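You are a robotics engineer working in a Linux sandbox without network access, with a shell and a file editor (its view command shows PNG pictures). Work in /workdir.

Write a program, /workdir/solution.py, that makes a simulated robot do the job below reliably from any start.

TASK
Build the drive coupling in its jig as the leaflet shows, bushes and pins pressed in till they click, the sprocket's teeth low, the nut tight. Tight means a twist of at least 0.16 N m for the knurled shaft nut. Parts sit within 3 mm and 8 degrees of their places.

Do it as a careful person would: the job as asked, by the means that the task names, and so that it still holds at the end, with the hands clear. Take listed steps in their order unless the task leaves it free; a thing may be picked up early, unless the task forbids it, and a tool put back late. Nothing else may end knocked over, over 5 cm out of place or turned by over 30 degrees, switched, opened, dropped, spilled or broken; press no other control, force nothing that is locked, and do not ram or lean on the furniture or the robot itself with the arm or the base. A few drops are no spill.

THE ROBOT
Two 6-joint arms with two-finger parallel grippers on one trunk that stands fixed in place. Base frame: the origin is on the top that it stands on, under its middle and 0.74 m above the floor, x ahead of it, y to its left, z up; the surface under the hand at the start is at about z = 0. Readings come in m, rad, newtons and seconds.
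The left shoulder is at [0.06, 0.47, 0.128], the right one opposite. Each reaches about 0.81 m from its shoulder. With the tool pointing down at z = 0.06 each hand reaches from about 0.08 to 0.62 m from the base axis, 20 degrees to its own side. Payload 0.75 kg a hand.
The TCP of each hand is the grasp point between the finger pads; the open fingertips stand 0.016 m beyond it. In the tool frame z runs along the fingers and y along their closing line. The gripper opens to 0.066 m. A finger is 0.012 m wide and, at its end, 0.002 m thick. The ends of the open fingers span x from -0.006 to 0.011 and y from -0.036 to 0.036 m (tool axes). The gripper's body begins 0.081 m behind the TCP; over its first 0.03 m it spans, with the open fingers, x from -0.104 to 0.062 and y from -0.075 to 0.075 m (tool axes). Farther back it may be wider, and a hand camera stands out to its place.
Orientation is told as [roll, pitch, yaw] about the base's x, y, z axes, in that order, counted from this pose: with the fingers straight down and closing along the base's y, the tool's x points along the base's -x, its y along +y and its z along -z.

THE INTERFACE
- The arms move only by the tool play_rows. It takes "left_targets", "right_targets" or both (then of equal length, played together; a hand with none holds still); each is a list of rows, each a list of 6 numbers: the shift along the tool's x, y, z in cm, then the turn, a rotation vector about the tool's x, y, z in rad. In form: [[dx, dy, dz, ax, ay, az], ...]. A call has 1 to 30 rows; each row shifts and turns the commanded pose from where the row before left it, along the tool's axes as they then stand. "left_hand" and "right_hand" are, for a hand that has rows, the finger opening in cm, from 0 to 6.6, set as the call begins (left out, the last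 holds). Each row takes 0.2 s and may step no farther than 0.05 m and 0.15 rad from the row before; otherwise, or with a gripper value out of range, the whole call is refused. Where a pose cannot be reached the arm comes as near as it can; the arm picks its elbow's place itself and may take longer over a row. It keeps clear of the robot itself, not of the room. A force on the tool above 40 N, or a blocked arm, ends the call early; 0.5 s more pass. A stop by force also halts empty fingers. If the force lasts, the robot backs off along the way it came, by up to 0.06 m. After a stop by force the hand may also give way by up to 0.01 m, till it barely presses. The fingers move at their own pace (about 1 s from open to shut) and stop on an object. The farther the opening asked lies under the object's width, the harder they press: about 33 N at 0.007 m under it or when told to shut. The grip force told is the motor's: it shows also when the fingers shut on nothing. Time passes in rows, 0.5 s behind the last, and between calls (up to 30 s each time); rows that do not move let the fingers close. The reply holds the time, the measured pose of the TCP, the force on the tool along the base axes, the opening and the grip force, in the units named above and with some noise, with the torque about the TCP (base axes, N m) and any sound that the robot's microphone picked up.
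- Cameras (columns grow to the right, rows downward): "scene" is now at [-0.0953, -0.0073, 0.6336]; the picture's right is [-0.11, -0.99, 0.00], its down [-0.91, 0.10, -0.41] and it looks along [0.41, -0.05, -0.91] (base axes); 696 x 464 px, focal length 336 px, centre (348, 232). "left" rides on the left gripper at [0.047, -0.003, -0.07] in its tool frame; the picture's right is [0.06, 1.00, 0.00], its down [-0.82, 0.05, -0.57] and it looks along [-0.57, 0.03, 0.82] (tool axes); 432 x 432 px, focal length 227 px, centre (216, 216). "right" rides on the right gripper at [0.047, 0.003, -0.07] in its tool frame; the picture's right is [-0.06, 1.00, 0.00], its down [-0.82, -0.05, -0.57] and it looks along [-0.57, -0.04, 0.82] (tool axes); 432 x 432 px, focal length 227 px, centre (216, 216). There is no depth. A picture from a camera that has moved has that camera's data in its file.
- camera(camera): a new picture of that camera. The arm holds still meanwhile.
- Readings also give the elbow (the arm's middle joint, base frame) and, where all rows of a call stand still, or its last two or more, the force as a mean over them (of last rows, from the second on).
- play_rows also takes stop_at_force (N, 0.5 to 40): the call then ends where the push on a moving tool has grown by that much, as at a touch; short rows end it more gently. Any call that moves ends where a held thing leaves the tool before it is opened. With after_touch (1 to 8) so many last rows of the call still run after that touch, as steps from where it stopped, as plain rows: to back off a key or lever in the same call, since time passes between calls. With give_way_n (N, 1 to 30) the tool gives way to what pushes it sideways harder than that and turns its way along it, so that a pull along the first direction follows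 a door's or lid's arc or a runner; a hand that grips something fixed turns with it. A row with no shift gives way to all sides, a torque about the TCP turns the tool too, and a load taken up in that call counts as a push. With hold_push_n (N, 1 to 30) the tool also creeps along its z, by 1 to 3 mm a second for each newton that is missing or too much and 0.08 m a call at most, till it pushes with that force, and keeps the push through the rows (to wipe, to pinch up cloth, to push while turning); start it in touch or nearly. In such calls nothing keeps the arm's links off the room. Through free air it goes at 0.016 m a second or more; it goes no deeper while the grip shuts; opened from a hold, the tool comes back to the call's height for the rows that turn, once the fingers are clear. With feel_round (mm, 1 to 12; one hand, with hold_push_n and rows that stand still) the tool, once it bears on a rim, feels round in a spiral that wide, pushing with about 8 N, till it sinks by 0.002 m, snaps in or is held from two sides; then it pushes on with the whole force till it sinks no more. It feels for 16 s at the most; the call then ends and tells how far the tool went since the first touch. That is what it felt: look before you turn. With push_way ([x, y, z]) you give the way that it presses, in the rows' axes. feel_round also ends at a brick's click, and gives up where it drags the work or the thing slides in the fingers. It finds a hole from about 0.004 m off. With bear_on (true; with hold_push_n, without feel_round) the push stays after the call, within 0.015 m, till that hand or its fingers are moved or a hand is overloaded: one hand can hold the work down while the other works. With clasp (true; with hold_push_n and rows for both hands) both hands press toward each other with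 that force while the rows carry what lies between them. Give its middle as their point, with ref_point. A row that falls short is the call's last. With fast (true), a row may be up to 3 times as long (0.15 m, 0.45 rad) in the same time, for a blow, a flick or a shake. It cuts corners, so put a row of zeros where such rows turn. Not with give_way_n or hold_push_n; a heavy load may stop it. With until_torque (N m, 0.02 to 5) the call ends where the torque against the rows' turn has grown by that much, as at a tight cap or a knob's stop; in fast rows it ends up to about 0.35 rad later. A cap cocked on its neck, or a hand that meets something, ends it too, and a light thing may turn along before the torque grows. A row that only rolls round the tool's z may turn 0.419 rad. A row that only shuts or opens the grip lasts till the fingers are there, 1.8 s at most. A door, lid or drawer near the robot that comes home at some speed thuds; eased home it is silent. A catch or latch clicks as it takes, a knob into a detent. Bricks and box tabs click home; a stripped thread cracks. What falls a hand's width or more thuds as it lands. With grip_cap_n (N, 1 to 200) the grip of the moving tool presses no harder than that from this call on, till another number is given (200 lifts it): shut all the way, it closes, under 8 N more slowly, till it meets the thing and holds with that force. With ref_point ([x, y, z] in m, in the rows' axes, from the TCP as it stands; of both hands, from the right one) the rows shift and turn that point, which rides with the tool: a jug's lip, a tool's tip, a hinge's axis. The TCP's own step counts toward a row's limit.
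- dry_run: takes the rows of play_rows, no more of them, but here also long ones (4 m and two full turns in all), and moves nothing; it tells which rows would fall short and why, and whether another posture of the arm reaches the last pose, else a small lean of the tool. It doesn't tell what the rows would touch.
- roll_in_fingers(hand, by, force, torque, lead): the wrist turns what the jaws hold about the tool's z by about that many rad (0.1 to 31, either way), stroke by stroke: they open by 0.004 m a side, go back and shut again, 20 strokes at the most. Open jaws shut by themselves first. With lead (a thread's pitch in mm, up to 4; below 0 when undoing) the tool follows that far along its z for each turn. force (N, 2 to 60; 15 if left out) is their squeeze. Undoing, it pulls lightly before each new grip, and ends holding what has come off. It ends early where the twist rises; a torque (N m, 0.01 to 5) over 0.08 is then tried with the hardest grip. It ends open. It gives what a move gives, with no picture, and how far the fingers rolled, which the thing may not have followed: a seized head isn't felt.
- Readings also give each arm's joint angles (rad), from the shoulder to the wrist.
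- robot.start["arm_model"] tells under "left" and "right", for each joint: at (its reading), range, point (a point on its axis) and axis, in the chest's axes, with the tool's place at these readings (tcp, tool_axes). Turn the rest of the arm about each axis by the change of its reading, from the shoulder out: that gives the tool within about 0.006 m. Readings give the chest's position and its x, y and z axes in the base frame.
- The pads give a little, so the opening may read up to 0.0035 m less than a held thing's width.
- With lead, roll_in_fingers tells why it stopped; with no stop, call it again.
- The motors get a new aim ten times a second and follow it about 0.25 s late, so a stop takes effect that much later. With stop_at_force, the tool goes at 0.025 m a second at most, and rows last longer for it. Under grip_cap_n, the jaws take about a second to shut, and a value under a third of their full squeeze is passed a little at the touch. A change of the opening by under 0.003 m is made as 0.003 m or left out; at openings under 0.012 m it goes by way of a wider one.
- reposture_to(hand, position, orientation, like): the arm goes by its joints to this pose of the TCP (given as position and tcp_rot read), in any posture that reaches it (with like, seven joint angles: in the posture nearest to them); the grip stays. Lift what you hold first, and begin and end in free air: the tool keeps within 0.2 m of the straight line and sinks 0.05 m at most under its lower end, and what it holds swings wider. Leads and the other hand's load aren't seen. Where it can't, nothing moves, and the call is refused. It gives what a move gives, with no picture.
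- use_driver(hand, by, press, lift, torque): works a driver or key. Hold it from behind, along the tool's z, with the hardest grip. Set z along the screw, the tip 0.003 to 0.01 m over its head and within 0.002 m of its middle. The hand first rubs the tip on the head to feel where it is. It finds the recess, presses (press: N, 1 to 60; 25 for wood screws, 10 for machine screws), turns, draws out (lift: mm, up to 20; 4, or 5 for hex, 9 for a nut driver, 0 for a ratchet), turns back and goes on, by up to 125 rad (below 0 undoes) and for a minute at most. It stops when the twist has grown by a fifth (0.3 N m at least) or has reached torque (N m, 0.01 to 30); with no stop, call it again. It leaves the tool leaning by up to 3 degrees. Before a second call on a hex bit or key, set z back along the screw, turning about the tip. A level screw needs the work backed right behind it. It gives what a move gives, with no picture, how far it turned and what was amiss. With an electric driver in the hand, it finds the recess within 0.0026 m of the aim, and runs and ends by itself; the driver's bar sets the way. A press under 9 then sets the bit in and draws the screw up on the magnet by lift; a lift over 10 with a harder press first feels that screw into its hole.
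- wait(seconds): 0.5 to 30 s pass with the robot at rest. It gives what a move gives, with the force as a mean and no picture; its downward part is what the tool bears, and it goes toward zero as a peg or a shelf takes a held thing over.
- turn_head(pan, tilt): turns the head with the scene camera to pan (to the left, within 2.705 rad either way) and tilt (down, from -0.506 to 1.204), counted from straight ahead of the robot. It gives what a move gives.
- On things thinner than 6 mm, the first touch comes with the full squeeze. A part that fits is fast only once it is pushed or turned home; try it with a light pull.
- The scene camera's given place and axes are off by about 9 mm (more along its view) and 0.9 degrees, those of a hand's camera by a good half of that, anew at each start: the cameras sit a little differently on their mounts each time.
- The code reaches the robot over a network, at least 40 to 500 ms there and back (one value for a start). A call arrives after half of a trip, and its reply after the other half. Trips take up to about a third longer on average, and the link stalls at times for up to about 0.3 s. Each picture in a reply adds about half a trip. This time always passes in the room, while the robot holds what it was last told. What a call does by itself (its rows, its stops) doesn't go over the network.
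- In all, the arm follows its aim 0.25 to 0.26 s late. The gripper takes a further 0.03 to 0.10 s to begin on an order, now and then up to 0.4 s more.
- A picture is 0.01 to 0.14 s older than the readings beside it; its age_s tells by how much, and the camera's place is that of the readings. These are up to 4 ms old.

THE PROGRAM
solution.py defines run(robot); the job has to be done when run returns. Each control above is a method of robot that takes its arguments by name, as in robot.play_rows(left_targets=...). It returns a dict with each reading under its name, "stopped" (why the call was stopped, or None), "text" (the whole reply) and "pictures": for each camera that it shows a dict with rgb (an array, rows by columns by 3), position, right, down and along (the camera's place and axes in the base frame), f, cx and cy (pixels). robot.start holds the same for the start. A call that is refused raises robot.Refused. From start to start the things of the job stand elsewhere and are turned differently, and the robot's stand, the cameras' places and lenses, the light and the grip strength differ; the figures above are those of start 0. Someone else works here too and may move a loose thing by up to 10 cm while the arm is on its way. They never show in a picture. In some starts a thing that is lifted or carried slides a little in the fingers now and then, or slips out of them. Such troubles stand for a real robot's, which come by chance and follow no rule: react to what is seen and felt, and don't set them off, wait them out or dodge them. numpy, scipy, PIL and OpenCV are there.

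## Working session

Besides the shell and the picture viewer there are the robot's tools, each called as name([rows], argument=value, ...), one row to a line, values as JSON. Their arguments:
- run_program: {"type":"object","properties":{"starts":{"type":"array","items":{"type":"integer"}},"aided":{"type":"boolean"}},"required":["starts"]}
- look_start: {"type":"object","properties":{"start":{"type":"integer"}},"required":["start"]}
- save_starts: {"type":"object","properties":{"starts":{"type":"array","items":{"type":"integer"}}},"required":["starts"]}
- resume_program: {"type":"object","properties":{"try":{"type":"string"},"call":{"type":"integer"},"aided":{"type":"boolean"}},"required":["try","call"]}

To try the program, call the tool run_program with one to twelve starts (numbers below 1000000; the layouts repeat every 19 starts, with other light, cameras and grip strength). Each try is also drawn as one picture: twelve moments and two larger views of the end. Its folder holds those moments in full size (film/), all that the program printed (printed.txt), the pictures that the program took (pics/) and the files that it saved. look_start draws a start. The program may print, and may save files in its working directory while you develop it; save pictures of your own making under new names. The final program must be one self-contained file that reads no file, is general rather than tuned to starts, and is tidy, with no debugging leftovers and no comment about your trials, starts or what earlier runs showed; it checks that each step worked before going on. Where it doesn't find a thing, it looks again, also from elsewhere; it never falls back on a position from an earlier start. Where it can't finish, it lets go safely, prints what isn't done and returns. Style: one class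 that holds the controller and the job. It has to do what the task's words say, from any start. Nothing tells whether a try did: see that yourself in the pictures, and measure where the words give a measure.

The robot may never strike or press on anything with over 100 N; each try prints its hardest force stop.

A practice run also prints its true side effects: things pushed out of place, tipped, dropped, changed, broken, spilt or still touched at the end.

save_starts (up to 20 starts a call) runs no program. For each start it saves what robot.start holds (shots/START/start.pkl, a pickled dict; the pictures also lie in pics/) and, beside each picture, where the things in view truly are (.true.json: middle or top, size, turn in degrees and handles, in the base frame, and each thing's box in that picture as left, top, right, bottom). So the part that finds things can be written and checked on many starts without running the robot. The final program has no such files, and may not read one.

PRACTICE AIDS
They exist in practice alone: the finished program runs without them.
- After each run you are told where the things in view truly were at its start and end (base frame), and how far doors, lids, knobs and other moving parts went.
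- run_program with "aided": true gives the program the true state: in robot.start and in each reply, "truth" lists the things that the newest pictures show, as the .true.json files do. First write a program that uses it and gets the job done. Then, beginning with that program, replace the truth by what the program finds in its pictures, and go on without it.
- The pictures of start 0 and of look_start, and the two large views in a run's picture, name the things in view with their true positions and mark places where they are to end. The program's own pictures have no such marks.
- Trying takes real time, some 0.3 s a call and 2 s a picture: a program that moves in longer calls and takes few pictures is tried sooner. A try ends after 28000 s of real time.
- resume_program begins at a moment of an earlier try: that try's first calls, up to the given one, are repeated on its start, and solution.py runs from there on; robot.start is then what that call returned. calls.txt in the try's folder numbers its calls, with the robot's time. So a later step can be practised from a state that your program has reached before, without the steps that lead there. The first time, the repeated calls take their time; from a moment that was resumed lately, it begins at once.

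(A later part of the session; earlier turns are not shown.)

run_program(starts=[46,53,54,3,56,58,59,62,65,69,70,72], aided=true)

```text
start 46: the program ran to its end; ended at 1686 s after 939 calls; force stops 0; side effects: none; picture: runs/031_start46/film.png
truly, at the start (base frame, m): bronze thrust ring middle [0.217, 0.228, 0.005], turned 87.0 degrees; upper coupling hub middle [0.109, 0.299, 0.039], turned 79.0 degrees; ball bearing middle [0.114, 0.009, 0.006], turned -3.0 degrees; brass distance collar middle [0.201, -0.155, 0.007], turned 29.0 degrees; chain sprocket middle [0.08, -0.214, 0.008], turned -53.0 degrees; rubber bush middle [0.184, 0.169, 0.012], turned 22.0 degrees; drive pin middle [0.412, -0.236, 0.007], turned -46.0 degrees; rubber bush middle [0.394, 0.231, 0.012], turned -126.0 degrees; drive pin middle [0.233, -0.344, 0.007], turned 67.0 degrees; rubber bush middle [0.364, 0.074, 0.012], turned -2.0 degrees; drive pin middle [0.22, -0.264, 0.007], turned -73.0 degrees; rubber bush middle [0.431, 0.349, 0.012], turned -81.0 degrees; drive pin middle [0.376, -0.04, 0.007], turned -88.0 degrees; knurled shaft nut middle [0.564, -0.201, 0.008], turned -33.0 degrees; lower coupling hub middle [0.26, 0.05, 0.043], turned -90.0 degrees; pin block middle [0.34, -0.19, 0.015], turned -90.0 degrees
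truly, at the end (base frame, m): upper coupling hub middle [0.26, 0.05, 0.106], turned 90.0 degrees; ball bearing middle [0.261, 0.05, 0.099], turned -19.0 degrees; chain sprocket middle [0.261, 0.05, 0.126], turned -105.0 degrees; drive pin middle [0.234, 0.077, 0.069], turned 140.0 degrees; drive pin middle [0.234, 0.023, 0.069], turned -160.0 degrees; drive pin middle [0.287, 0.023, 0.069], turned -58.0 degrees; knurled shaft nut middle [0.26, 0.05, 0.142], turned -161.0 degrees; ear defenders middle [0.56, -0.45, 0.041], turned -20.0 degrees; parts bin middle [0.54, 0.57, 0.063], turned -92.0 degrees; pin block middle [0.34, -0.19, 0.015], turned -90.0 degrees

start 53: the program ran to its end; ended at 1482 s after 894 calls; force stops 0; side effects: none; picture: runs/031_start53/film.png
truly, at the start (base frame, m): bronze thrust ring middle [0.37, 0.192, 0.005], turned -91.0 degrees; upper coupling hub middle [0.219, 0.335, 0.039], turned -84.0 degrees; ball bearing middle [0.199, -0.05, 0.006], turned 161.0 degrees; brass distance collar middle [0.316, -0.216, 0.007], turned 93.0 degrees; chain sprocket middle [0.247, -0.183, 0.008], turned 104.0 degrees; rubber bush middle [0.347, 0.117, 0.012], turned 170.0 degrees; drive pin middle [0.147, -0.172, 0.007], turned 155.0 degrees; rubber bush middle [0.144, 0.09, 0.012], turned -153.0 degrees; drive pin middle [0.132, -0.265, 0.007], turned 64.0 degrees; rubber bush middle [0.417, -0.031, 0.012], turned 174.0 degrees; drive pin middle [0.443, -0.096, 0.007], turned 69.0 degrees; rubber bush middle [0.296, 0.24, 0.012], turned -74.0 degrees; drive pin middle [0.271, -0.116, 0.007], turned -62.0 degrees; knurled shaft nut middle [0.362, -0.384, 0.008], turned 62.0 degrees; lower coupling hub middle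 [0.31, 0.0, 0.043], turned -90.0 degrees; pin block middle [0.39, -0.24, 0.015], turned -90.0 degrees
truly, at the end (base frame, m): upper coupling hub middle [0.31, -0.001, 0.106], turned -94.0 degrees; ball bearing middle [0.31, -0.001, 0.099], turned -157.0 degrees; chain sprocket middle [0.31, -0.001, 0.126], turned -140.0 degrees; drive pin middle [0.285, 0.028, 0.069], turned 178.0 degrees; drive pin middle [0.281, -0.026, 0.069], turned -141.0 degrees; drive pin middle [0.339, 0.024, 0.069], turned 113.0 degrees; drive pin middle [0.335, -0.029, 0.069], turned -61.0 degrees; knurled shaft nut middle [0.31, -0.001, 0.142], turned 19.0 degrees; pin block middle [0.39, -0.24, 0.015], turned -90.0 degrees; ear defenders middle [0.61, -0.5, 0.041], turned -20.0 degrees; parts bin middle [0.59, 0.52, 0.063], turned -92.0 degrees

start 54: the program ran to its end; ended at 1833 s after 937 calls; force stops 0; side effects: none; picture: runs/031_start54/film.png
truly, at the start (base frame, m): bronze thrust ring middle [0.157, 0.204, 0.005], turned -70.0 degrees; upper coupling hub middle [0.39, 0.391, 0.039], turned 60.0 degrees; ball bearing middle [-0.005, -0.11, 0.006], turned -115.0 degrees; brass distance collar middle [0.253, -0.058, 0.007], turned -114.0 degrees; chain sprocket middle [0.446, -0.202, 0.008], turned 3.0 degrees; rubber bush middle [0.365, 0.163, 0.012], turned 141.0 degrees; drive pin middle [0.284, 0.249, 0.007], turned 92.0 degrees; rubber bush middle [0.018, 0.211, 0.012], turned 168.0 degrees; drive pin middle [0.089, -0.187, 0.007], turned -71.0 degrees; rubber bush middle [0.316, 0.108, 0.012], turned 117.0 degrees; drive pin middle [0.346, 0.029, 0.007], turned -87.0 degrees; rubber bush middle [0.171, 0.402, 0.012], turned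 80.0 degrees; drive pin middle [0.124, -0.08, 0.007], turned 39.0 degrees; knurled shaft nut middle [0.101, 0.062, 0.008], turned -68.0 degrees; lower coupling hub middle [0.21, 0.05, 0.043], turned -90.0 degrees; pin block middle [0.29, -0.19, 0.015], turned -90.0 degrees
truly, at the end (base frame, m): upper coupling hub middle [0.21, 0.05, 0.106], turned -19.0 degrees; ball bearing middle [0.21, 0.05, 0.099], turned -14.0 degrees; chain sprocket middle [0.21, 0.05, 0.126], turned -5.0 degrees; drive pin middle [0.176, 0.034, 0.069], turned -164.0 degrees; drive pin middle [0.227, 0.016, 0.069], turned -54.0 degrees; drive pin middle [0.193, 0.085, 0.069], turned 144.0 degrees; drive pin middle [0.244, 0.067, 0.069], turned 39.0 degrees; knurled shaft nut middle [0.21, 0.05, 0.142], turned 143.0 degrees; ear defenders middle [0.51, -0.45, 0.041], turned -20.0 degrees; parts bin middle [0.49, 0.57, 0.063], turned -92.0 degrees; pin block middle [0.29, -0.19, 0.015], turned -90.0 degrees

start 3: the program ran to its end; ended at 2119 s after 1018 calls; force stops 0; side effects: none; picture: runs/031_start3/film.png
truly, at the start (base frame, m): bronze thrust ring middle [0.111, 0.197, 0.005], turned -108.0 degrees; upper coupling hub middle [0.332, 0.152, 0.039], turned 71.0 degrees; ball bearing middle [0.343, -0.187, 0.006], turned 82.0 degrees; brass distance collar middle [0.395, 0.038, 0.007], turned 166.0 degrees; chain sprocket middle [0.292, -0.444, 0.008], turned -24.0 degrees; rubber bush middle [0.212, -0.039, 0.012], turned 53.0 degrees; drive pin middle [0.335, -0.333, 0.007], turned -86.0 degrees; rubber bush middle [0.448, 0.008, 0.012], turned 88.0 degrees; drive pin middle [0.509, -0.305, 0.007], turned 38.0 degrees; rubber bush middle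 [0.216, 0.255, 0.012], turned 4.0 degrees; drive pin middle [0.255, -0.309, 0.007], turned 63.0 degrees; rubber bush middle [0.437, 0.207, 0.012], turned 65.0 degrees; drive pin middle [0.556, -0.381, 0.007], turned -5.0 degrees; knurled shaft nut middle [0.473, -0.09, 0.008], turned 108.0 degrees; lower coupling hub middle [0.36, -0.05, 0.043], turned -90.0 degrees; pin block middle [0.44, -0.29, 0.015], turned -90.0 degrees
truly, at the end (base frame, m): upper coupling hub middle [0.36, -0.05, 0.106], turned -92.0 degrees; ball bearing middle [0.36, -0.05, 0.099], turned 78.0 degrees; brass distance collar middle [0.36, -0.05, 0.111], turned -150.0 degrees; chain sprocket middle [0.36, -0.05, 0.126], turned 18.0 degrees; drive pin middle [0.387, -0.024, 0.069], turned 68.0 degrees; drive pin middle [0.332, -0.076, 0.069], turned -180.0 degrees; drive pin middle [0.386, -0.077, 0.069], turned -74.0 degrees; drive pin middle [0.334, -0.022, 0.069], turned 162.0 degrees; knurled shaft nut middle [0.36, -0.05, 0.142], turned -87.0 degrees; pin block middle [0.44, -0.29, 0.015], turned -90.0 degrees; parts bin middle [0.64, 0.47, 0.063], turned -92.0 degrees; ear defenders middle [0.66, -0.55, 0.041], turned -20.0 degrees

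start 56: the program ran to its end; ended at 1574 s after 910 calls; force stops 0; side effects: none; picture: runs/031_start56/film.png
truly, at the start (base frame, m): bronze thrust ring middle [0.184, 0.147, 0.005], turned -61.0 degrees; upper coupling hub middle [0.503, 0.383, 0.039], turned -54.0 degrees; ball bearing middle [0.57, -0.266, 0.006], turned 167.0 degrees; brass distance collar middle [0.245, -0.133, 0.007], turned -117.0 degrees; chain sprocket middle [0.17, -0.082, 0.008], turned 145.0 degrees; rubber bush middle [0.093, 0.163, 0.012], turned -53.0 degrees; drive pin middle [0.366, -0.343, 0.007], turned -158.0 degrees; rubber bush middle [0.318, 0.305, 0.012], turned 8.0 degrees; drive pin middle [0.481, 0.02, 0.007], turned -89.0 degrees; rubber bush middle [0.425, 0.165, 0.012], turned 177.0 degrees; drive pin middle [0.359, -0.219, 0.007], turned -51.0 degrees; rubber bush middle [0.256, 0.361, 0.012], turned 139.0 degrees; drive pin middle [0.085, -0.113, 0.007], turned 154.0 degrees; knurled shaft nut middle [0.47, 0.077, 0.008], turned 16.0 degrees; lower coupling hub middle [0.36, 0.05, 0.043], turned -90.0 degrees; pin block middle [0.44, -0.19, 0.015], turned -90.0 degrees
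truly, at the end (base frame, m): upper coupling hub middle [0.36, 0.05, 0.106], turned -93.0 degrees; ball bearing middle [0.36, 0.05, 0.099], turned -153.0 degrees; chain sprocket middle [0.36, 0.051, 0.126], turned 157.0 degrees; drive pin middle [0.385, 0.022, 0.069], turned -54.0 degrees; drive pin middle [0.335, 0.079, 0.069], turned 175.0 degrees; drive pin middle [0.331, 0.025, 0.069], turned -164.0 degrees; drive pin middle [0.388, 0.076, 0.069], turned 45.0 degrees; knurled shaft nut middle [0.36, 0.05, 0.142], turned 78.0 degrees; pin block middle [0.44, -0.19, 0.015], turned -90.0 degrees; ear defenders middle [0.66, -0.45, 0.041], turned -20.0 degrees; parts bin middle [0.64, 0.57, 0.063], turned -92.0 degrees

start 58: the program ran to its end; ended at 1851 s after 943 calls; force stops 0; side effects: none; picture: runs/031_start58/film.png
truly, at the start (base frame, m): bronze thrust ring middle [0.098, -0.053, 0.005], turned -61.0 degrees; upper coupling hub middle [0.366, 0.334, 0.039], turned 139.0 degrees; ball bearing middle [0.156, 0.172, 0.006], turned 83.0 degrees; brass distance collar middle [0.21, -0.213, 0.007], turned 9.0 degrees; chain sprocket middle [0.176, -0.119, 0.008], turned -164.0 degrees; rubber bush middle [0.109, 0.35, 0.012], turned 175.0 degrees; drive pin middle [0.4, -0.337, 0.007], turned -102.0 degrees; rubber bush middle [0.071, 0.223, 0.012], turned -26.0 degrees; drive pin middle [0.013, -0.107, 0.007], turned -65.0 degrees; rubber bush middle [0.199, 0.12, 0.012], turned -100.0 degrees; drive pin middle [0.371, 0.038, 0.007], turned -104.0 degrees; rubber bush middle [0.315, 0.162, 0.012], turned 138.0 degrees; drive pin middle [0.338, -0.006, 0.007], turned 117.0 degrees; knurled shaft nut middle [0.029, -0.174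, 0.008], turned -128.0 degrees; parts bin middle [0.49, 0.52, 0.063], turned -92.0 degrees; ear defenders middle [0.51, -0.5, 0.041], turned -20.0 degrees
truly, at the end (base frame, m): upper coupling hub middle [0.21, 0.0, 0.106], turned 87.0 degrees; ball bearing middle [0.21, 0.001, 0.099], turned 80.0 degrees; brass distance collar middle [0.21, 0.001, 0.111], turned 21.0 degrees; chain sprocket middle [0.21, 0.001, 0.126], turned 162.0 degrees; drive pin middle [0.184, 0.029, 0.069], turned 159.0 degrees; drive pin middle [0.182, -0.025, 0.069], turned -164.0 degrees; drive pin middle [0.238, 0.026, 0.069], turned 31.0 degrees; drive pin middle [0.236, -0.028, 0.069], turned -61.0 degrees; knurled shaft nut middle [0.21, 0.0, 0.142], turned -153.0 degrees; parts bin middle [0.49, 0.52, 0.063], turned -92.0 degrees; ear defenders middle [0.51, -0.5, 0.041], turned -20.0 degrees; pin block middle [0.29, -0.24, 0.015], turned -90.0 degrees

start 59: the program ran to its end; ended at 1821 s after 899 calls; force stops 0; side effects: none; picture: runs/031_start59/film.png
truly, at the start (base frame, m): bronze thrust ring middle [0.317, 0.042, 0.005], turned 151.0 degrees; upper coupling hub middle [0.276, 0.434, 0.039], turned 49.0 degrees; ball bearing middle [0.319, 0.241, 0.006], turned 37.0 degrees; brass distance collar middle [0.291, -0.288, 0.007], turned -132.0 degrees; chain sprocket middle [0.104, -0.288, 0.008], turned 99.0 degrees; rubber bush middle [0.079, 0.213, 0.012], turned -134.0 degrees; drive pin middle [0.161, -0.118, 0.007], turned -72.0 degrees; rubber bush middle [0.099, 0.344, 0.012], turned -39.0 degrees; drive pin middle [0.176, -0.057, 0.007], turned 173.0 degrees; rubber bush middle [0.139, 0.203, 0.012], turned 156.0 degrees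; drive pin middle [0.232, -0.156, 0.007], turned -48.0 degrees; rubber bush middle [0.049, 0.281, 0.012], turned 39.0 degrees; drive pin middle [0.185, -0.208, 0.007], turned 6.0 degrees; knurled shaft nut middle [0.124, -0.17, 0.008], turned 86.0 degrees; leaflet middle [0.503, 0.121, 0.133], turned -84.0 degrees; lower coupling hub middle [0.21, 0.1, 0.043], turned -90.0 degrees
truly, at the end (base frame, m): upper coupling hub middle [0.21, 0.101, 0.106], turned -2.0 degrees; ball bearing middle [0.21, 0.101, 0.099], turned 35.0 degrees; chain sprocket middle [0.21, 0.101, 0.126], turned -124.0 degrees; drive pin middle [0.238, 0.126, 0.069], turned 33.0 degrees; drive pin middle [0.236, 0.073, 0.069], turned -40.0 degrees; drive pin middle [0.184, 0.128, 0.069], turned 157.0 degrees; drive pin middle [0.182, 0.075, 0.069], turned -89.0 degrees; knurled shaft nut middle [0.21, 0.101, 0.142], turned 119.0 degrees; ear defenders middle [0.51, -0.4, 0.041], turned -20.0 degrees; parts bin middle [0.49, 0.62, 0.063], turned -92.0 degrees; pin block middle [0.29, -0.14, 0.015], turned -90.0 degrees; lower coupling hub middle [0.21, 0.1, 0.043], turned -91.0 degrees; leaflet middle [0.503, 0.121, 0.133], turned -84.0 degrees

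start 62: the program ran to its end; ended at 1600 s after 953 calls; force stops 0; side effects: none; picture: runs/031_start62/film.png
truly, at the start (base frame, m): bronze thrust ring middle [0.104, 0.239, 0.005], turned -45.0 degrees; upper coupling hub middle [0.321, 0.255, 0.039], turned -55.0 degrees; ball bearing middle [0.436, 0.081, 0.006], turned -171.0 degrees; brass distance collar middle [0.413, -0.11, 0.007], turned -173.0 degrees; chain sprocket middle [0.166, -0.259, 0.008], turned -111.0 degrees; rubber bush middle [0.217, 0.028, 0.012], turned -60.0 degrees; drive pin middle [0.205, -0.147, 0.007], turned -34.0 degrees; rubber bush middle [0.23, 0.137, 0.012], turned 87.0 degrees; drive pin middle [0.238, -0.305, 0.007], turned -170.0 degrees; rubber bush middle [0.176, 0.356, 0.012], turned 163.0 degrees; drive pin middle [0.49, -0.321, 0.007], turned -79.0 degrees; rubber bush middle [0.119, 0.326, 0.012], turned -69.0 degrees; drive pin middle [0.274, -0.246, 0.007], turned -48.0 degrees; knurled shaft nut middle [0.438, -0.011, 0.008], turned 83.0 degrees; lower coupling hub middle [0.31, 0.0, 0.043], turned -90.0 degrees; pin block middle [0.39, -0.24, 0.015], turned -90.0 degrees
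truly, at the end (base frame, m): upper coupling hub middle [0.31, 0.001, 0.106], turned -93.0 degrees; ball bearing middle [0.31, 0.001, 0.099], turned -39.0 degrees; chain sprocket middle [0.31, 0.001, 0.126], turned -8.0 degrees; drive pin middle [0.335, -0.028, 0.069], turned -61.0 degrees; drive pin middle [0.281, -0.024, 0.069], turned -152.0 degrees; drive pin middle [0.285, 0.029, 0.069], turned 151.0 degrees; knurled shaft nut middle [0.31, 0.001, 0.142], turned -79.0 degrees; pin block middle [0.39, -0.24, 0.015], turned -90.0 degrees; parts bin middle [0.59, 0.52, 0.063], turned -92.0 degrees; ear defenders middle [0.61, -0.5, 0.041], turned -20.0 degrees

start 65: the program ran to its end; ended at 1565 s after 959 calls; force stops 0; side effects: none; picture: runs/031_start65/film.png
truly, at the start (base frame, m): bronze thrust ring middle [0.217, 0.228, 0.005], turned 87.0 degrees; upper coupling hub middle [0.109, 0.299, 0.039], turned 79.0 degrees; ball bearing middle [0.114, 0.009, 0.006], turned -3.0 degrees; brass distance collar middle [0.201, -0.155, 0.007], turned 29.0 degrees; chain sprocket middle [0.08, -0.214, 0.008], turned -53.0 degrees; rubber bush middle [0.184, 0.169, 0.012], turned 22.0 degrees; drive pin middle [0.412, -0.236, 0.007], turned -46.0 degrees; rubber bush middle [0.394, 0.231, 0.012], turned -126.0 degrees; drive pin middle [0.233, -0.344, 0.007], turned 67.0 degrees; rubber bush middle [0.364, 0.074, 0.012], turned -2.0 degrees; drive pin middle [0.22, -0.264, 0.007], turned -73.0 degrees; rubber bush middle [0.431, 0.349, 0.012], turned -81.0 degrees; drive pin middle [0.376, -0.04, 0.007], turned -88.0 degrees; knurled shaft nut middle [0.564, -0.201, 0.008], turned -33.0 degrees; lower coupling hub middle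 [0.26, 0.05, 0.043], turned -90.0 degrees; pin block middle [0.34, -0.19, 0.015], turned -90.0 degrees
truly, at the end (base frame, m): upper coupling hub middle [0.26, 0.05, 0.106], turned 86.0 degrees; ball bearing middle [0.261, 0.05, 0.099], turned -36.0 degrees; chain sprocket middle [0.26, 0.05, 0.126], turned -109.0 degrees; drive pin middle [0.235, 0.079, 0.069], turned 130.0 degrees; drive pin middle [0.232, 0.025, 0.069], turned -163.0 degrees; drive pin middle [0.286, 0.022, 0.069], turned -61.0 degrees; drive pin middle [0.289, 0.075, 0.069], turned 37.0 degrees; knurled shaft nut middle [0.26, 0.05, 0.142], turned 163.0 degrees; ear defenders middle [0.56, -0.45, 0.041], turned -20.0 degrees; parts bin middle [0.54, 0.57, 0.063], turned -92.0 degrees; pin block middle [0.34, -0.19, 0.015], turned -90.0 degrees

start 69: the program ran to its end; ended at 1787 s after 937 calls; force stops 0; side effects: none; picture: runs/031_start69/film.png
truly, at the start (base frame, m): bronze thrust ring middle [0.054, 0.272, 0.005], turned -164.0 degrees; upper coupling hub middle [0.342, 0.465, 0.039], turned -53.0 degrees; ball bearing middle [0.459, 0.084, 0.006], turned 114.0 degrees; brass distance collar middle [0.495, -0.246, 0.007], turned 24.0 degrees; chain sprocket middle [0.486, -0.142, 0.008], turned 56.0 degrees; rubber bush middle [0.404, 0.131, 0.012], turned -113.0 degrees; drive pin middle [0.299, -0.113, 0.007], turned 82.0 degrees; rubber bush middle [0.12, 0.083, 0.012], turned -160.0 degrees; drive pin middle [0.42, 0.012, 0.007], turned -7.0 degrees; rubber bush middle [0.215, 0.112, 0.012], turned -99.0 degrees; drive pin middle [0.255, -0.035, 0.007], turned -137.0 degrees; rubber bush middle [0.27, 0.291, 0.012], turned 119.0 degrees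; drive pin middle [0.145, -0.076, 0.007], turned 137.0 degrees; knurled shaft nut middle [0.15, -0.238, 0.008], turned 47.0 degrees; pin block middle [0.39, -0.14, 0.015], turned -90.0 degrees; lower coupling hub middle [0.31, 0.1, 0.043], turned -90.0 degrees
truly, at the end (base frame, m): upper coupling hub middle [0.31, 0.101, 0.106], turned -92.0 degrees; ball bearing middle [0.31, 0.101, 0.099], turned -143.0 degrees; chain sprocket middle [0.31, 0.101, 0.126], turned 152.0 degrees; drive pin middle [0.284, 0.128, 0.069], turned -178.0 degrees; drive pin middle [0.336, 0.073, 0.069], turned -83.0 degrees; drive pin middle [0.282, 0.075, 0.069], turned -140.0 degrees; drive pin middle [0.338, 0.126, 0.069], turned 15.0 degrees; knurled shaft nut middle [0.31, 0.101, 0.142], turned 85.0 degrees; ear defenders middle [0.61, -0.4, 0.041], turned -20.0 degrees; parts bin middle [0.59, 0.62, 0.063], turned -92.0 degrees; pin block middle [0.39, -0.14, 0.015], turned -90.0 degrees; lower coupling hub middle [0.31, 0.1, 0.043], turned -91.0 degrees

start 70: the program ran to its end; ended at 1914 s after 960 calls; force stops 0; side effects: none; picture: runs/031_start70/film.png
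truly, at the start (base frame, m): bronze thrust ring middle [0.095, 0.175, 0.005], turned -49.0 degrees; upper coupling hub middle [0.332, 0.201, 0.039], turned -11.0 degrees; ball bearing middle [0.171, -0.05, 0.006], turned -124.0 degrees; brass distance collar middle [0.396, 0.094, 0.007], turned 88.0 degrees; chain sprocket middle [0.276, -0.384, 0.008], turned -97.0 degrees; rubber bush middle [0.179, 0.394, 0.012], turned 81.0 degrees; drive pin middle [0.27, -0.077, 0.007], turned -43.0 degrees; rubber bush middle [0.211, 0.217, 0.012], turned 139.0 degrees; drive pin middle [0.36, 0.042, 0.007], turned -96.0 degrees; rubber bush middle [0.158, 0.249, 0.012], turned 176.0 degrees; drive pin middle [0.417, -0.193, 0.007], turned -56.0 degrees; rubber bush middle [0.028, 0.148, 0.012], turned 138.0 degrees; drive pin middle [0.395, -0.352, 0.007], turned 78.0 degrees; knurled shaft nut middle [0.255, -0.279, 0.008], turned 37.0 degrees; lower coupling hub middle [0.26, 0.05, 0.043], turned -90.0 degrees; pin block middle [0.34, -0.19, 0.015], turned -90.0 degrees
truly, at the end (base frame, m): upper coupling hub middle [0.26, 0.05, 0.106], turned -2.0 degrees; ball bearing middle [0.26, 0.049, 0.099], turned -114.0 degrees; chain sprocket middle [0.26, 0.05, 0.126], turned -36.0 degrees; drive pin middle [0.286, 0.022, 0.069], turned -53.0 degrees; drive pin middle [0.288, 0.076, 0.069], turned 54.0 degrees; drive pin middle [0.234, 0.077, 0.069], turned 158.0 degrees; drive pin middle [0.233, 0.024, 0.069], turned -161.0 degrees; knurled shaft nut middle [0.26, 0.05, 0.142], turned 88.0 degrees; ear defenders middle [0.56, -0.45, 0.041], turned -20.0 degrees; parts bin middle [0.54, 0.57, 0.063], turned -92.0 degrees; pin block middle [0.34, -0.19, 0.015], turned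 -90.0 degrees

start 72: the program ran to its end; ended at 1551 s after 928 calls; force stops 0; side effects: none; picture: runs/031_start72/film.png
truly, at the start (base frame, m): bronze thrust ring middle [0.37, 0.192, 0.005], turned -91.0 degrees; upper coupling hub middle [0.219, 0.335, 0.039], turned -84.0 degrees; ball bearing middle [0.199, -0.05, 0.006], turned 161.0 degrees; brass distance collar middle [0.316, -0.216, 0.007], turned 93.0 degrees; chain sprocket middle [0.247, -0.183, 0.008], turned 104.0 degrees; rubber bush middle [0.347, 0.117, 0.012], turned 170.0 degrees; drive pin middle [0.147, -0.172, 0.007], turned 155.0 degrees; rubber bush middle [0.144, 0.09, 0.012], turned -153.0 degrees; drive pin middle [0.132, -0.265, 0.007], turned 64.0 degrees; rubber bush middle [0.417, -0.031, 0.012], turned 174.0 degrees; drive pin middle [0.443, -0.096, 0.007], turned 69.0 degrees; rubber bush middle [0.296, 0.24, 0.012], turned -74.0 degrees; drive pin middle [0.271, -0.116, 0.007], turned -62.0 degrees; knurled shaft nut middle [0.362, -0.384, 0.008], turned 62.0 degrees; lower coupling hub middle [0.31, 0.0, 0.043], turned -90.0 degrees; pin block middle [0.39, -0.24, 0.015], turned -90.0 degrees
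truly, at the end (base frame, m): upper coupling hub middle [0.31, 0.001, 0.106], turned -95.0 degrees; ball bearing middle [0.31, 0.001, 0.099], turned 112.0 degrees; brass distance collar middle [0.309, 0.001, 0.111], turned -16.0 degrees; chain sprocket middle [0.31, 0.001, 0.126], turned -21.0 degrees; drive pin middle [0.285, 0.03, 0.069], turned 172.0 degrees; drive pin middle [0.281, -0.024, 0.069], turned -142.0 degrees; drive pin middle [0.339, 0.025, 0.069], turned 30.0 degrees; drive pin middle [0.334, -0.028, 0.069], turned -61.0 degrees; knurled shaft nut middle [0.31, 0.001, 0.142], turned 4.0 degrees; pin block middle [0.39, -0.24, 0.015], turned -90.0 degrees; ear defenders middle [0.61, -0.5, 0.041], turned -20.0 degrees; parts bin middle [0.59, 0.52, 0.063], turned -92.0 degrees
```

```bash
cd /workdir && python3 tmp/sum.py 031_start 170 | grep -v "out of reach" | uniq -c; cat runs/031_start54/nut.txt | tail -8 | cut -c1-900
```

```text
      1 ===== 031_start3
      1 ## bush right cost 0.0 lean 0 [0.22 -0.05] ov 0.73 cpu 0.9
      1   measure 85 FAIL [0.22 -0.05]
      1   Setback: the bush is not where it was.
      1 ## pin right cost 0.8 lean 0 [0.32 -0.35] ov 0.82 ('put', ([0.
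      1   held 434 q 0.56 [1.3 1.5 -4.1 0 3.9 2. ]
      1 ## pin right cost 1.0 lean 0 [0.57 -0.41] ov 0.68 ('put', ([0.
      1   held 522 q 0.44 [0.7 0.8 -1.5 0 1.7 1. ]
      1 ## pin left cost 0.8 lean 30 [0.2 -0.13] ov 0.86 cpu 0.3
      1   Setback: no pin is in reach.
      1   SEARCH pin 588 633 [([0.51, -0.29])]
      1 ## collar left cost 1.3 lean 15 [0.4 0.04] ov 0.91 cpu 4.9
      1   held 754 q 0.70 [2.3 -0.2 2.1 0 4.1 -0.3]
      1   HOME 767 True 12 (-0.7 2.5 2.2 F-2,2,-2) (-0.8 1.1 2.2 F2,-3,2) (-1.0 2.2 2.1 F-7,13,-5) (-0.6 1.1 1.8 F-10,17,-5) (-0.9 -0.6 2.1 F1,0,2) (-0.5 -0.8 2.2 F9,-16,4)
      1   sink 780 7 (-0.0 0.3 3.2 F4) (0.8 -1.0 3.0 F11) (0.4 -0.6 2.8 F8) (0.4 -0.8 2.9 F-2) w 0.0234 lean 1.1
      1   inspect 784 q 0.64 rise 2.4 [0.9 -0.4 2.4 0.2 0.6 0 ]
      1 ## nut right cost 2.8 lean 0 [0.48 -0.09] ov 0.87 cpu 0.1
      1   NUT n 74 base 0.14 [-0.02 0 -0.02 0.04 0.12 0.12 0.26 0.25] tip 7.4 Fz 15.6 hub yaw 0
      1   The coupling is built and its nut is tight.
      1   last == 14 call 1014
      1 ===== 031_start46
      1 ## upper hub left cost 0.0 lean 0 [0.11 0.3 ] ov 0.98 cpu 0.1
      1   [291 play_rows] stopped in row 4 (left hand): the held thing left the tool; the commanded pose is now the measured one
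      1   Setback: the left arm was stopped: stopped in row 4 (left hand): the held thing left the tool; the commanded pose is now the measured one.
      1 ## pin right cost 1.8 lean 22 [0.44 -0.23] ov 0.72 cpu 0.3
      1   Setback: the pin has to be taken another way.
      1 ## nut left cost 1.3 lean 0 [0.12 -0.06] ov 0.96 cpu 0.1
      1   NUT n 73 base 0.14 [0.02 -0.01 -0.03 0.01 0.01 0.08 0.24 0.3 ] tip 8.6 Fz 14.2 hub yaw 1
      1   The coupling is built and its nut is tight.
      1   last == 14 call 935
      1 ===== 031_start53
      1 ## collar right cost 1.3 lean 0 [0.33 -0.21] ov 0.86 cpu 0.3
      1   held 640 q 0.71 [0.2 0 0 -0.1 4.2 -0.1]
      1 ## nut right cost 1.3 lean 0 [0.37 -0.38] ov 0.83 cpu 0.1
      1   NUT n 73 base 0.14 [-0.04 0.02 -0.01 0.01 0.08 0.15 0.21 0.27] tip 6.5 Fz 17.2 hub yaw -0
      1   The coupling is built and its nut is tight.
      1   last == 14 call 890
      1 ===== 031_start54
      1 ## bush left cost 0.2 lean 15 [0.18 0.41] ov 0.85 cpu 4.8
      1   measure 231 FAIL [0.17 0.4 ]
      1   Setback: the bush is not where it was.
      1 ## pin left cost 0.8 lean 0 [0.27 0.26] ov 0.89 ('put', ([0.08
      1   held 397 q 0.72 [-2.3 1.1 5.9 -0.1 -0.9 1.1]
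      1 ## nut left cost 2.6 lean 0 [0.1 0.06] ov 0.94 cpu 0.1
      1   Setback: the nut has to be taken another way.
      1 ## nut left cost 2.4 lean 0 [0.1 0.06] ov 0.94 cpu 0.1
      1   NUT n 79 base 0.13 [0.13 0.21 0.22 0.2 0.21 0.15 0.22 0.26] tip 6.6 Fz 13.0 hub yaw -1
      1   The coupling is built and its nut is tight.
      1   last == 14 call 933
      1 ===== 031_start56
      1 ## bearing right cost 1.1 lean 15 [0.56 -0.27] ov 0.91 cpu 5.7
      1   feel 626 20 (-0.1 -0.7 4.7 F-7) (0.4 -0.0 3.8 F-1) (0.5 1.2 -0.6 F4) (-0.9 0.3 -9.2 F2) w 0.0333 lean 0.9
      1 ## nut left cost 2.0 lean 0 [0.47 0.07] ov 0.90 cpu 0.1
      1   NUT n 74 base 0.14 [0.01 -0.01 0.02 0.05 0.06 0.14 0.26 0.28] tip 6.4 Fz 16.3 hub yaw -0
      1   The coupling is built and its nut is tight.
      1   last == 14 call 906
      1 ===== 031_start58
      1 ## upper hub left cost 0.0 lean 0 [0.37 0.33] ov 0.93 cpu 0.1
      1   held 299 q 0.80 [0.6 0 6.4 0 0.5 0.2]
      1 ## pin left cost 1.8 lean 30 [0.4 0.02] ov 0.75 cpu 0.7
      1   Setback: the pin has to be taken another way.
      1 ## pin left cost 0.8 lean 30 [0.12 -0.2 ] ov 0.78 cpu 0.3
      1   held 502 q 0.65 [0.1 -1.1 5.1 0.1 3.7 2.1]
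      1 ## pin right cost 1.5 lean 30 [0.05 -0.11] ov 0.71 ('put', ([0
      1   HOME 556 True 10 (0.1 1.5 1.3 F1,-1,5) (0.1 1.4 1.3 F-0,-8,6) (0.2 1.6 1.2 F0,-4,8) (0.2 1.7 1.2 F0,-2,10) (0.2 1.7 1.3 F0,-7,12) (0.3 1.6 1.3 F1,1,6)
      1 ## nut right cost 1.3 lean 0 [0.04 -0.17] ov 0.95 cpu 0.1
      1   measure 749 FAIL [0.04 -0.17]
      1   Setback: the nut is not where it was.
      1 ## nut right cost 1.3 lean 0 [0 -0.22] ov 0.92 cpu 0.1
      1   NUT n 75 base 0.11 [-0.01 -0.02 0.02 0.06 0.1 0.15 0.23 0.24] tip 5.8 Fz 14.6 hub yaw 0
      1   The coupling is built and its nut is tight.
      1   last == 14 call 939
      1 ===== 031_start59
      1 ## nut right cost 0.7 lean 15 [0.12 -0.17] ov 0.95 ('put', ([0
      1   held 707 q 0.66 [-0.2 -0.1 0.1 -0.1 -4.8 -0.2]
      1 ## nut left cost 1.3 lean 0 [0.16 -0.06] ov 0.91 cpu 0.1
      1   NUT n 75 base 0.14 [-0.02 -0.02 -0.02 0.07 0.15 0.12 0.26 0.26] tip 6.6 Fz 15.0 hub yaw 1
      1   The coupling is built and its nut is tight.
      1   last == 14 call 895
      1 ===== 031_start62
      1 ## bush left cost 0.1 lean 0 [0.13 0.32] ov 0.79 cpu 0.3
      1   held 255 q 0.59 [2.9 -0.2 0.4 0 4.8 0.7]
      1 ## pin right cost 2.2 lean 30 [0.31 -0.23] ov 0.75 cpu 0.5
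      1   Setback: the pin has to be taken another way.
      1 ## pin right cost 2.8 lean 30 [0.24 -0.32] ov 0.76 cpu 0.4
      1   held 403 q 0.46 [7.8 0.1 10.1 0 4.3 0 ]
      1   [404 play_rows] stopped in row 1 (right hand): the held thing left the tool; the commanded pose is now the measured one
      1   Setback: the right arm was stopped: stopped in row 1 (right hand): the held thing left the tool; the commanded pose is now the measured one.
      1 ## nut right cost 1.2 lean 15 [0.45 -0.01] ov 0.95 ('put', ([0
      1   held 751 q 0.50 [0.4 -0.3 0 0 -4.5 0.7]
      1 ## nut left cost 1.3 lean 0 [0.17 -0.02] ov 0.92 cpu 0.1
      1   NUT n 73 base 0.15 [-0.02 0 -0.04 -0.03 0.02 0.14 0.22 0.24] tip 7.3 Fz 17.7 hub yaw -1
      1   The coupling is built and its nut is tight.
      1   last == 14 call 949
      1 ===== 031_start65
      1 ## bush left cost 0.0 lean 0 [0.4 0.23] ov 0.84 cpu 0.2
      1   held 244 q 0.49 [0.5 0 -0.2 -0.1 1.2 0.6]
      1 ## pin left cost 0.9 lean 30 [0.17 -0.12] ov 0.86 cpu 0.3
      1   SEARCH pin 500 535 [([0.44, -0.23])]
      1 ## nut right cost 1.1 lean 28 [0.57 -0.21] ov 0.82 ('put', ([0
      1   Setback: the nut has to be taken another way.
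      1 ## nut left cost 1.3 lean 0 [0.12 -0.06] ov 0.92 cpu 0.1
      1   NUT n 74 base 0.14 [0.03 0.01 0.01 0.05 0.08 0.11 0.26 0.29] tip 7.8 Fz 15.3 hub yaw -0
      1   The coupling is built and its nut is tight.
      1   last == 14 call 955
      1 ===== 031_start69
      1 ## bush left cost 0.1 lean 0 [0.22 0.12] ov 0.71 cpu 0.3
      1   SEARCH bush 228 233 [([0.4 , 0.14])]
      1 ## upper hub left cost 0.0 lean 0 [0.35 0.47] ov 0.95 cpu 0.1
      1   held 307 q 0.85 [0.2 0.1 5.2 0 0.1 2.3]
      1 ## sprocket right cost 0.3 lean 0 [0.48 -0.13] ov 0.83 ('put',
      1   [669 play_rows] stopped in row 5 (right hand): the held thing left the tool; the commanded pose is now the measured one
      1   Setback: the right arm was stopped: stopped in row 5 (right hand): the held thing left the tool; the commanded pose is now the measured one.
      1 ## sprocket right cost 0.3 lean 0 [0.48 -0.14] ov 0.83 ('put',
      1   SEARCH sprocket 697 704 [([0.16, -0.02])]
      1 ## nut left cost 1.3 lean 0 [0.16 -0.02] ov 0.93 cpu 0.1
      1   NUT n 75 base 0.15 [-0.03 -0.01 0.03 0.11 0.14 0.09 0.21 0.25] tip 5.0 Fz 11.8 hub yaw 1
      1   The coupling is built and its nut is tight.
      1   last == 14 call 933
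      1 ===== 031_start70
      1 ## pin left cost 1.7 lean 30 [0.33 0.03] ov 0.85 cpu 0.6
      1   Setback: the pin has to be taken another way.
      1 ## pin right cost 1.2 lean 0 [0.26 -0.1 ] ov 0.81 ('put', ([0.
      1   Setback: the pin has to be taken another way.
      1 ## pin right cost 1.3 lean 0 [0.4 -0.21] ov 0.86 ('put', ([0.0
      1   Setback: the pin has to be taken another way.
      1 ## pin right cost 0.8 lean 15 [0.26 -0.1 ] ov 0.81 ('put', ([0
      1   held 552 q 0.69 [0.1 -1.2 7.3 0 -9.9 -1.3]
      1 ## sprocket right cost 0.2 lean 15 [0.27 -0.38] ov 0.93 cpu 0.
      1   [710 play_rows] stopped in row 5 (right hand): the held thing left the tool; the commanded pose is now the measured one
      1   Setback: the right arm was stopped: stopped in row 5 (right hand): the held thing left the tool; the commanded pose is now the measured one.
      1 ## nut left cost 1.3 lean 0 [0.12 -0.06] ov 0.92 cpu 0.1
      1   NUT n 73 base 0.15 [0.01 -0.02 -0.01 -0.02 0.05 0.09 0.16 0.27] tip 8.8 Fz 16.1 hub yaw 1
      1   The coupling is built and its nut is tight.
      1   last == 14 call 956
      1 ===== 031_start72
      1 ## pin right cost 1.0 lean 30 [0.3 -0.11] ov 0.80 cpu 0.5
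      1   [342 play_rows] stopped in row 5 (right hand): the held thing left the tool; the commanded pose is now the measured one
      1   Setback: the right arm was stopped: stopped in row 5 (right hand): the held thing left the tool; the commanded pose is now the measured one.
      1 ## pin right cost 1.2 lean 30 [0.16 -0.26] ov 0.83 cpu 0.4
      1   held 415 q 0.43 [0.4 -0.7 -0.6 0 -0.9 1. ]
      1 ## nut right cost 1.3 lean 0 [0.37 -0.38] ov 0.87 cpu 0.1
      1   NUT n 76 base 0.14 [-0.03 0 0.05 0.13 0.06 0.19 0.2 0.28] tip 3.9 Fz 11.8 hub yaw 0
      1   The coupling is built and its nut is tight.
      1   last == 14 call 924
G8.9 0.17/8.5/5 0.13/7.8/3 0.13/7.4/3
G8.6 0.13/8.0/-1 0.11/7.5/2 0.11/7.2/1
G7.9 0.10/7.4/-1 0.14/7.4/0 0.12/7.0/1
G8.5 0.13/7.9/0 0.15/7.5/-1 0.11/7.2/1
G8.3 0.12/7.8/-1 0.18/7.5/3 0.13/7.2/4
G8.9 0.09/8.8/15 0.15/8.7/15 0.15/8.7/14 0.12/8.6/16 0.15/8.6/14 0.10/8.6/12 0.12/8.5/14 0.10/8.5/13 0.13/8.5/14 0.13/8.4/13 0.13/8.4/14 0.14/8.3/13 0.13/8.3/14 0.11/8.2/13 0.15/8.2/14 0.11/8.1/14 0.12/8.1/13 0.14/7.9/13 0.13/7.9/14 0.09/7.8/13 0.14/7.8/13 0.14/7.8/14 0.11/7.7/13 0.13/7.7/14 0.13/7.6/14 0.13/7.6/14 0.13/7.5/13 0.14/7.5/13 0.14/7.4/12 0.14/7.4/11 0.14/7.3/12 0.13/7.3/11 0.10/7.2/16 0.11/7.2/15 0.13/7.1/15 0.13/7.1/10 0.12/7.0/16 0.11/6.9/16 0.14/6.9/11 0.10/6.8/16 0.12/6.8/16 0.09/6.8/14 0.13/6.8/16 0.16/6.7/15 0.10/6.7/16 0.13/6.7/11
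G8.8 0.04/7.6/14 0.12/7.5/17 0.08/7.4/16 0.11/7.4/14 0.12/7.4/14 0.13/7.3/11 0.15/7.3/12 0.09/7.3/12 0.18/7.2/16 0.26/6.9/14 0.34/6.7/14 0.35/6.4/12 0.33/5.6/12 0.34/4.9/11 0.28/4.0/11
G8.3 0.35/7.4/14 0.39/6.6/13
```

View /workdir/runs/031_start54/film.png

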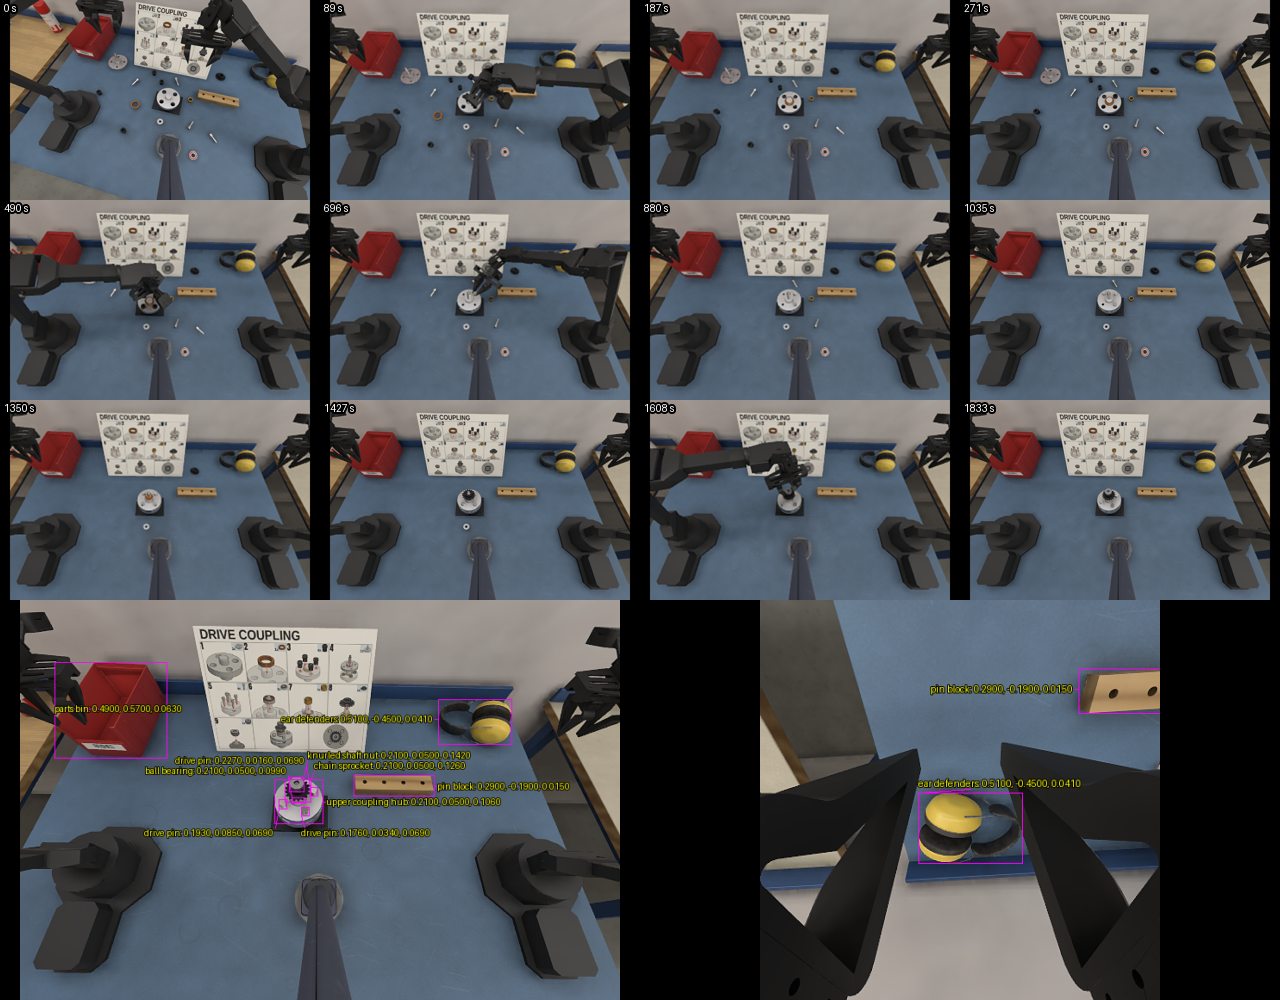

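```bash
cd /workdir && ls runs/031_start54 runs/031_start54/film; for d in runs/031_start*; do echo $d $(tail -1 $d/nut.txt | awk '{for(i=NF-7;i<=NF;i++) if(i>0) printf "%s ", $i}'); done
```

```text
runs/031_start54:
calls.txt
film
film.png
fits.pkl
nut.txt
out.txt
pics
printed.txt
solution.py
st_01.pkl
st_02.pkl
st_03.pkl
st_04.pkl
st_05.pkl
st_06.pkl
st_07.pkl
st_08.pkl
st_09.pkl
st_10.pkl
st_11.pkl
st_12.pkl
st_13.pkl
st_14.pkl
v

runs/031_start54/film:
00_0s.png
01_89s.png
02_187s.png
03_271s.png
04_490s.png
05_696s.png
06_880s.png
07_1035s.png
08_1350s.png
09_1427s.png
10_1608s.png
11_1833s.png
runs/031_start3 0.12/8.7/13 0.14/8.6/19 0.12/8.6/14 0.18/8.5/16 0.26/8.3/15 0.26/7.9/16 0.40/7.7/15 0.39/7.4/16
runs/031_start46 0.16/9.2/17 0.13/9.0/12 0.11/9.0/13 0.15/8.9/14 0.15/8.9/18 0.22/8.8/16 0.38/8.7/12 0.44/8.6/14
runs/031_start53 0.10/7.8/17 0.16/7.7/18 0.13/7.7/20 0.15/7.7/9 0.22/7.6/18 0.29/7.5/19 0.35/6.9/17 0.41/6.5/17
runs/031_start54 G8.3 0.35/7.4/14 0.39/6.6/13
runs/031_start56 0.15/8.2/10 0.13/8.1/11 0.16/8.1/11 0.19/8.0/11 0.20/7.8/10 0.28/7.4/10 0.40/7.1/16 0.42/6.4/16
runs/031_start58 0.10/7.7/12 0.09/7.7/12 0.13/7.7/14 0.17/7.6/11 0.21/7.2/13 0.26/6.6/11 0.34/6.0/16 0.35/5.8/15
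runs/031_start59 0.12/8.8/16 0.12/8.8/16 0.12/8.8/14 0.21/8.8/15 0.28/8.7/15 0.25/7.5/14 0.39/6.9/11 0.39/6.6/15
runs/031_start62 0.13/8.7/11 0.15/8.6/11 0.11/8.4/11 0.12/8.3/16 0.17/8.2/18 0.28/8.1/18 0.37/8.0/18 0.39/7.3/18
runs/031_start65 0.17/9.1/18 0.15/9.1/18 0.15/9.0/15 0.19/9.0/12 0.22/8.4/17 0.25/8.2/17 0.40/8.0/16 0.43/7.8/15
runs/031_start69 0.12/8.6/16 0.14/8.5/15 0.18/8.5/17 0.26/8.4/17 0.29/8.1/16 0.24/6.5/12 0.36/5.3/12 0.40/5.0/12
runs/031_start70 0.16/9.2/12 0.13/9.2/16 0.14/9.0/16 0.13/8.9/17 0.20/8.9/15 0.24/8.9/15 0.31/8.8/15 0.42/8.8/16
runs/031_start72 0.11/7.2/19 0.14/7.1/18 0.19/7.1/19 0.27/7.0/13 0.20/5.8/16 0.33/4.8/8 0.34/4.5/14 0.42/3.9/12
```

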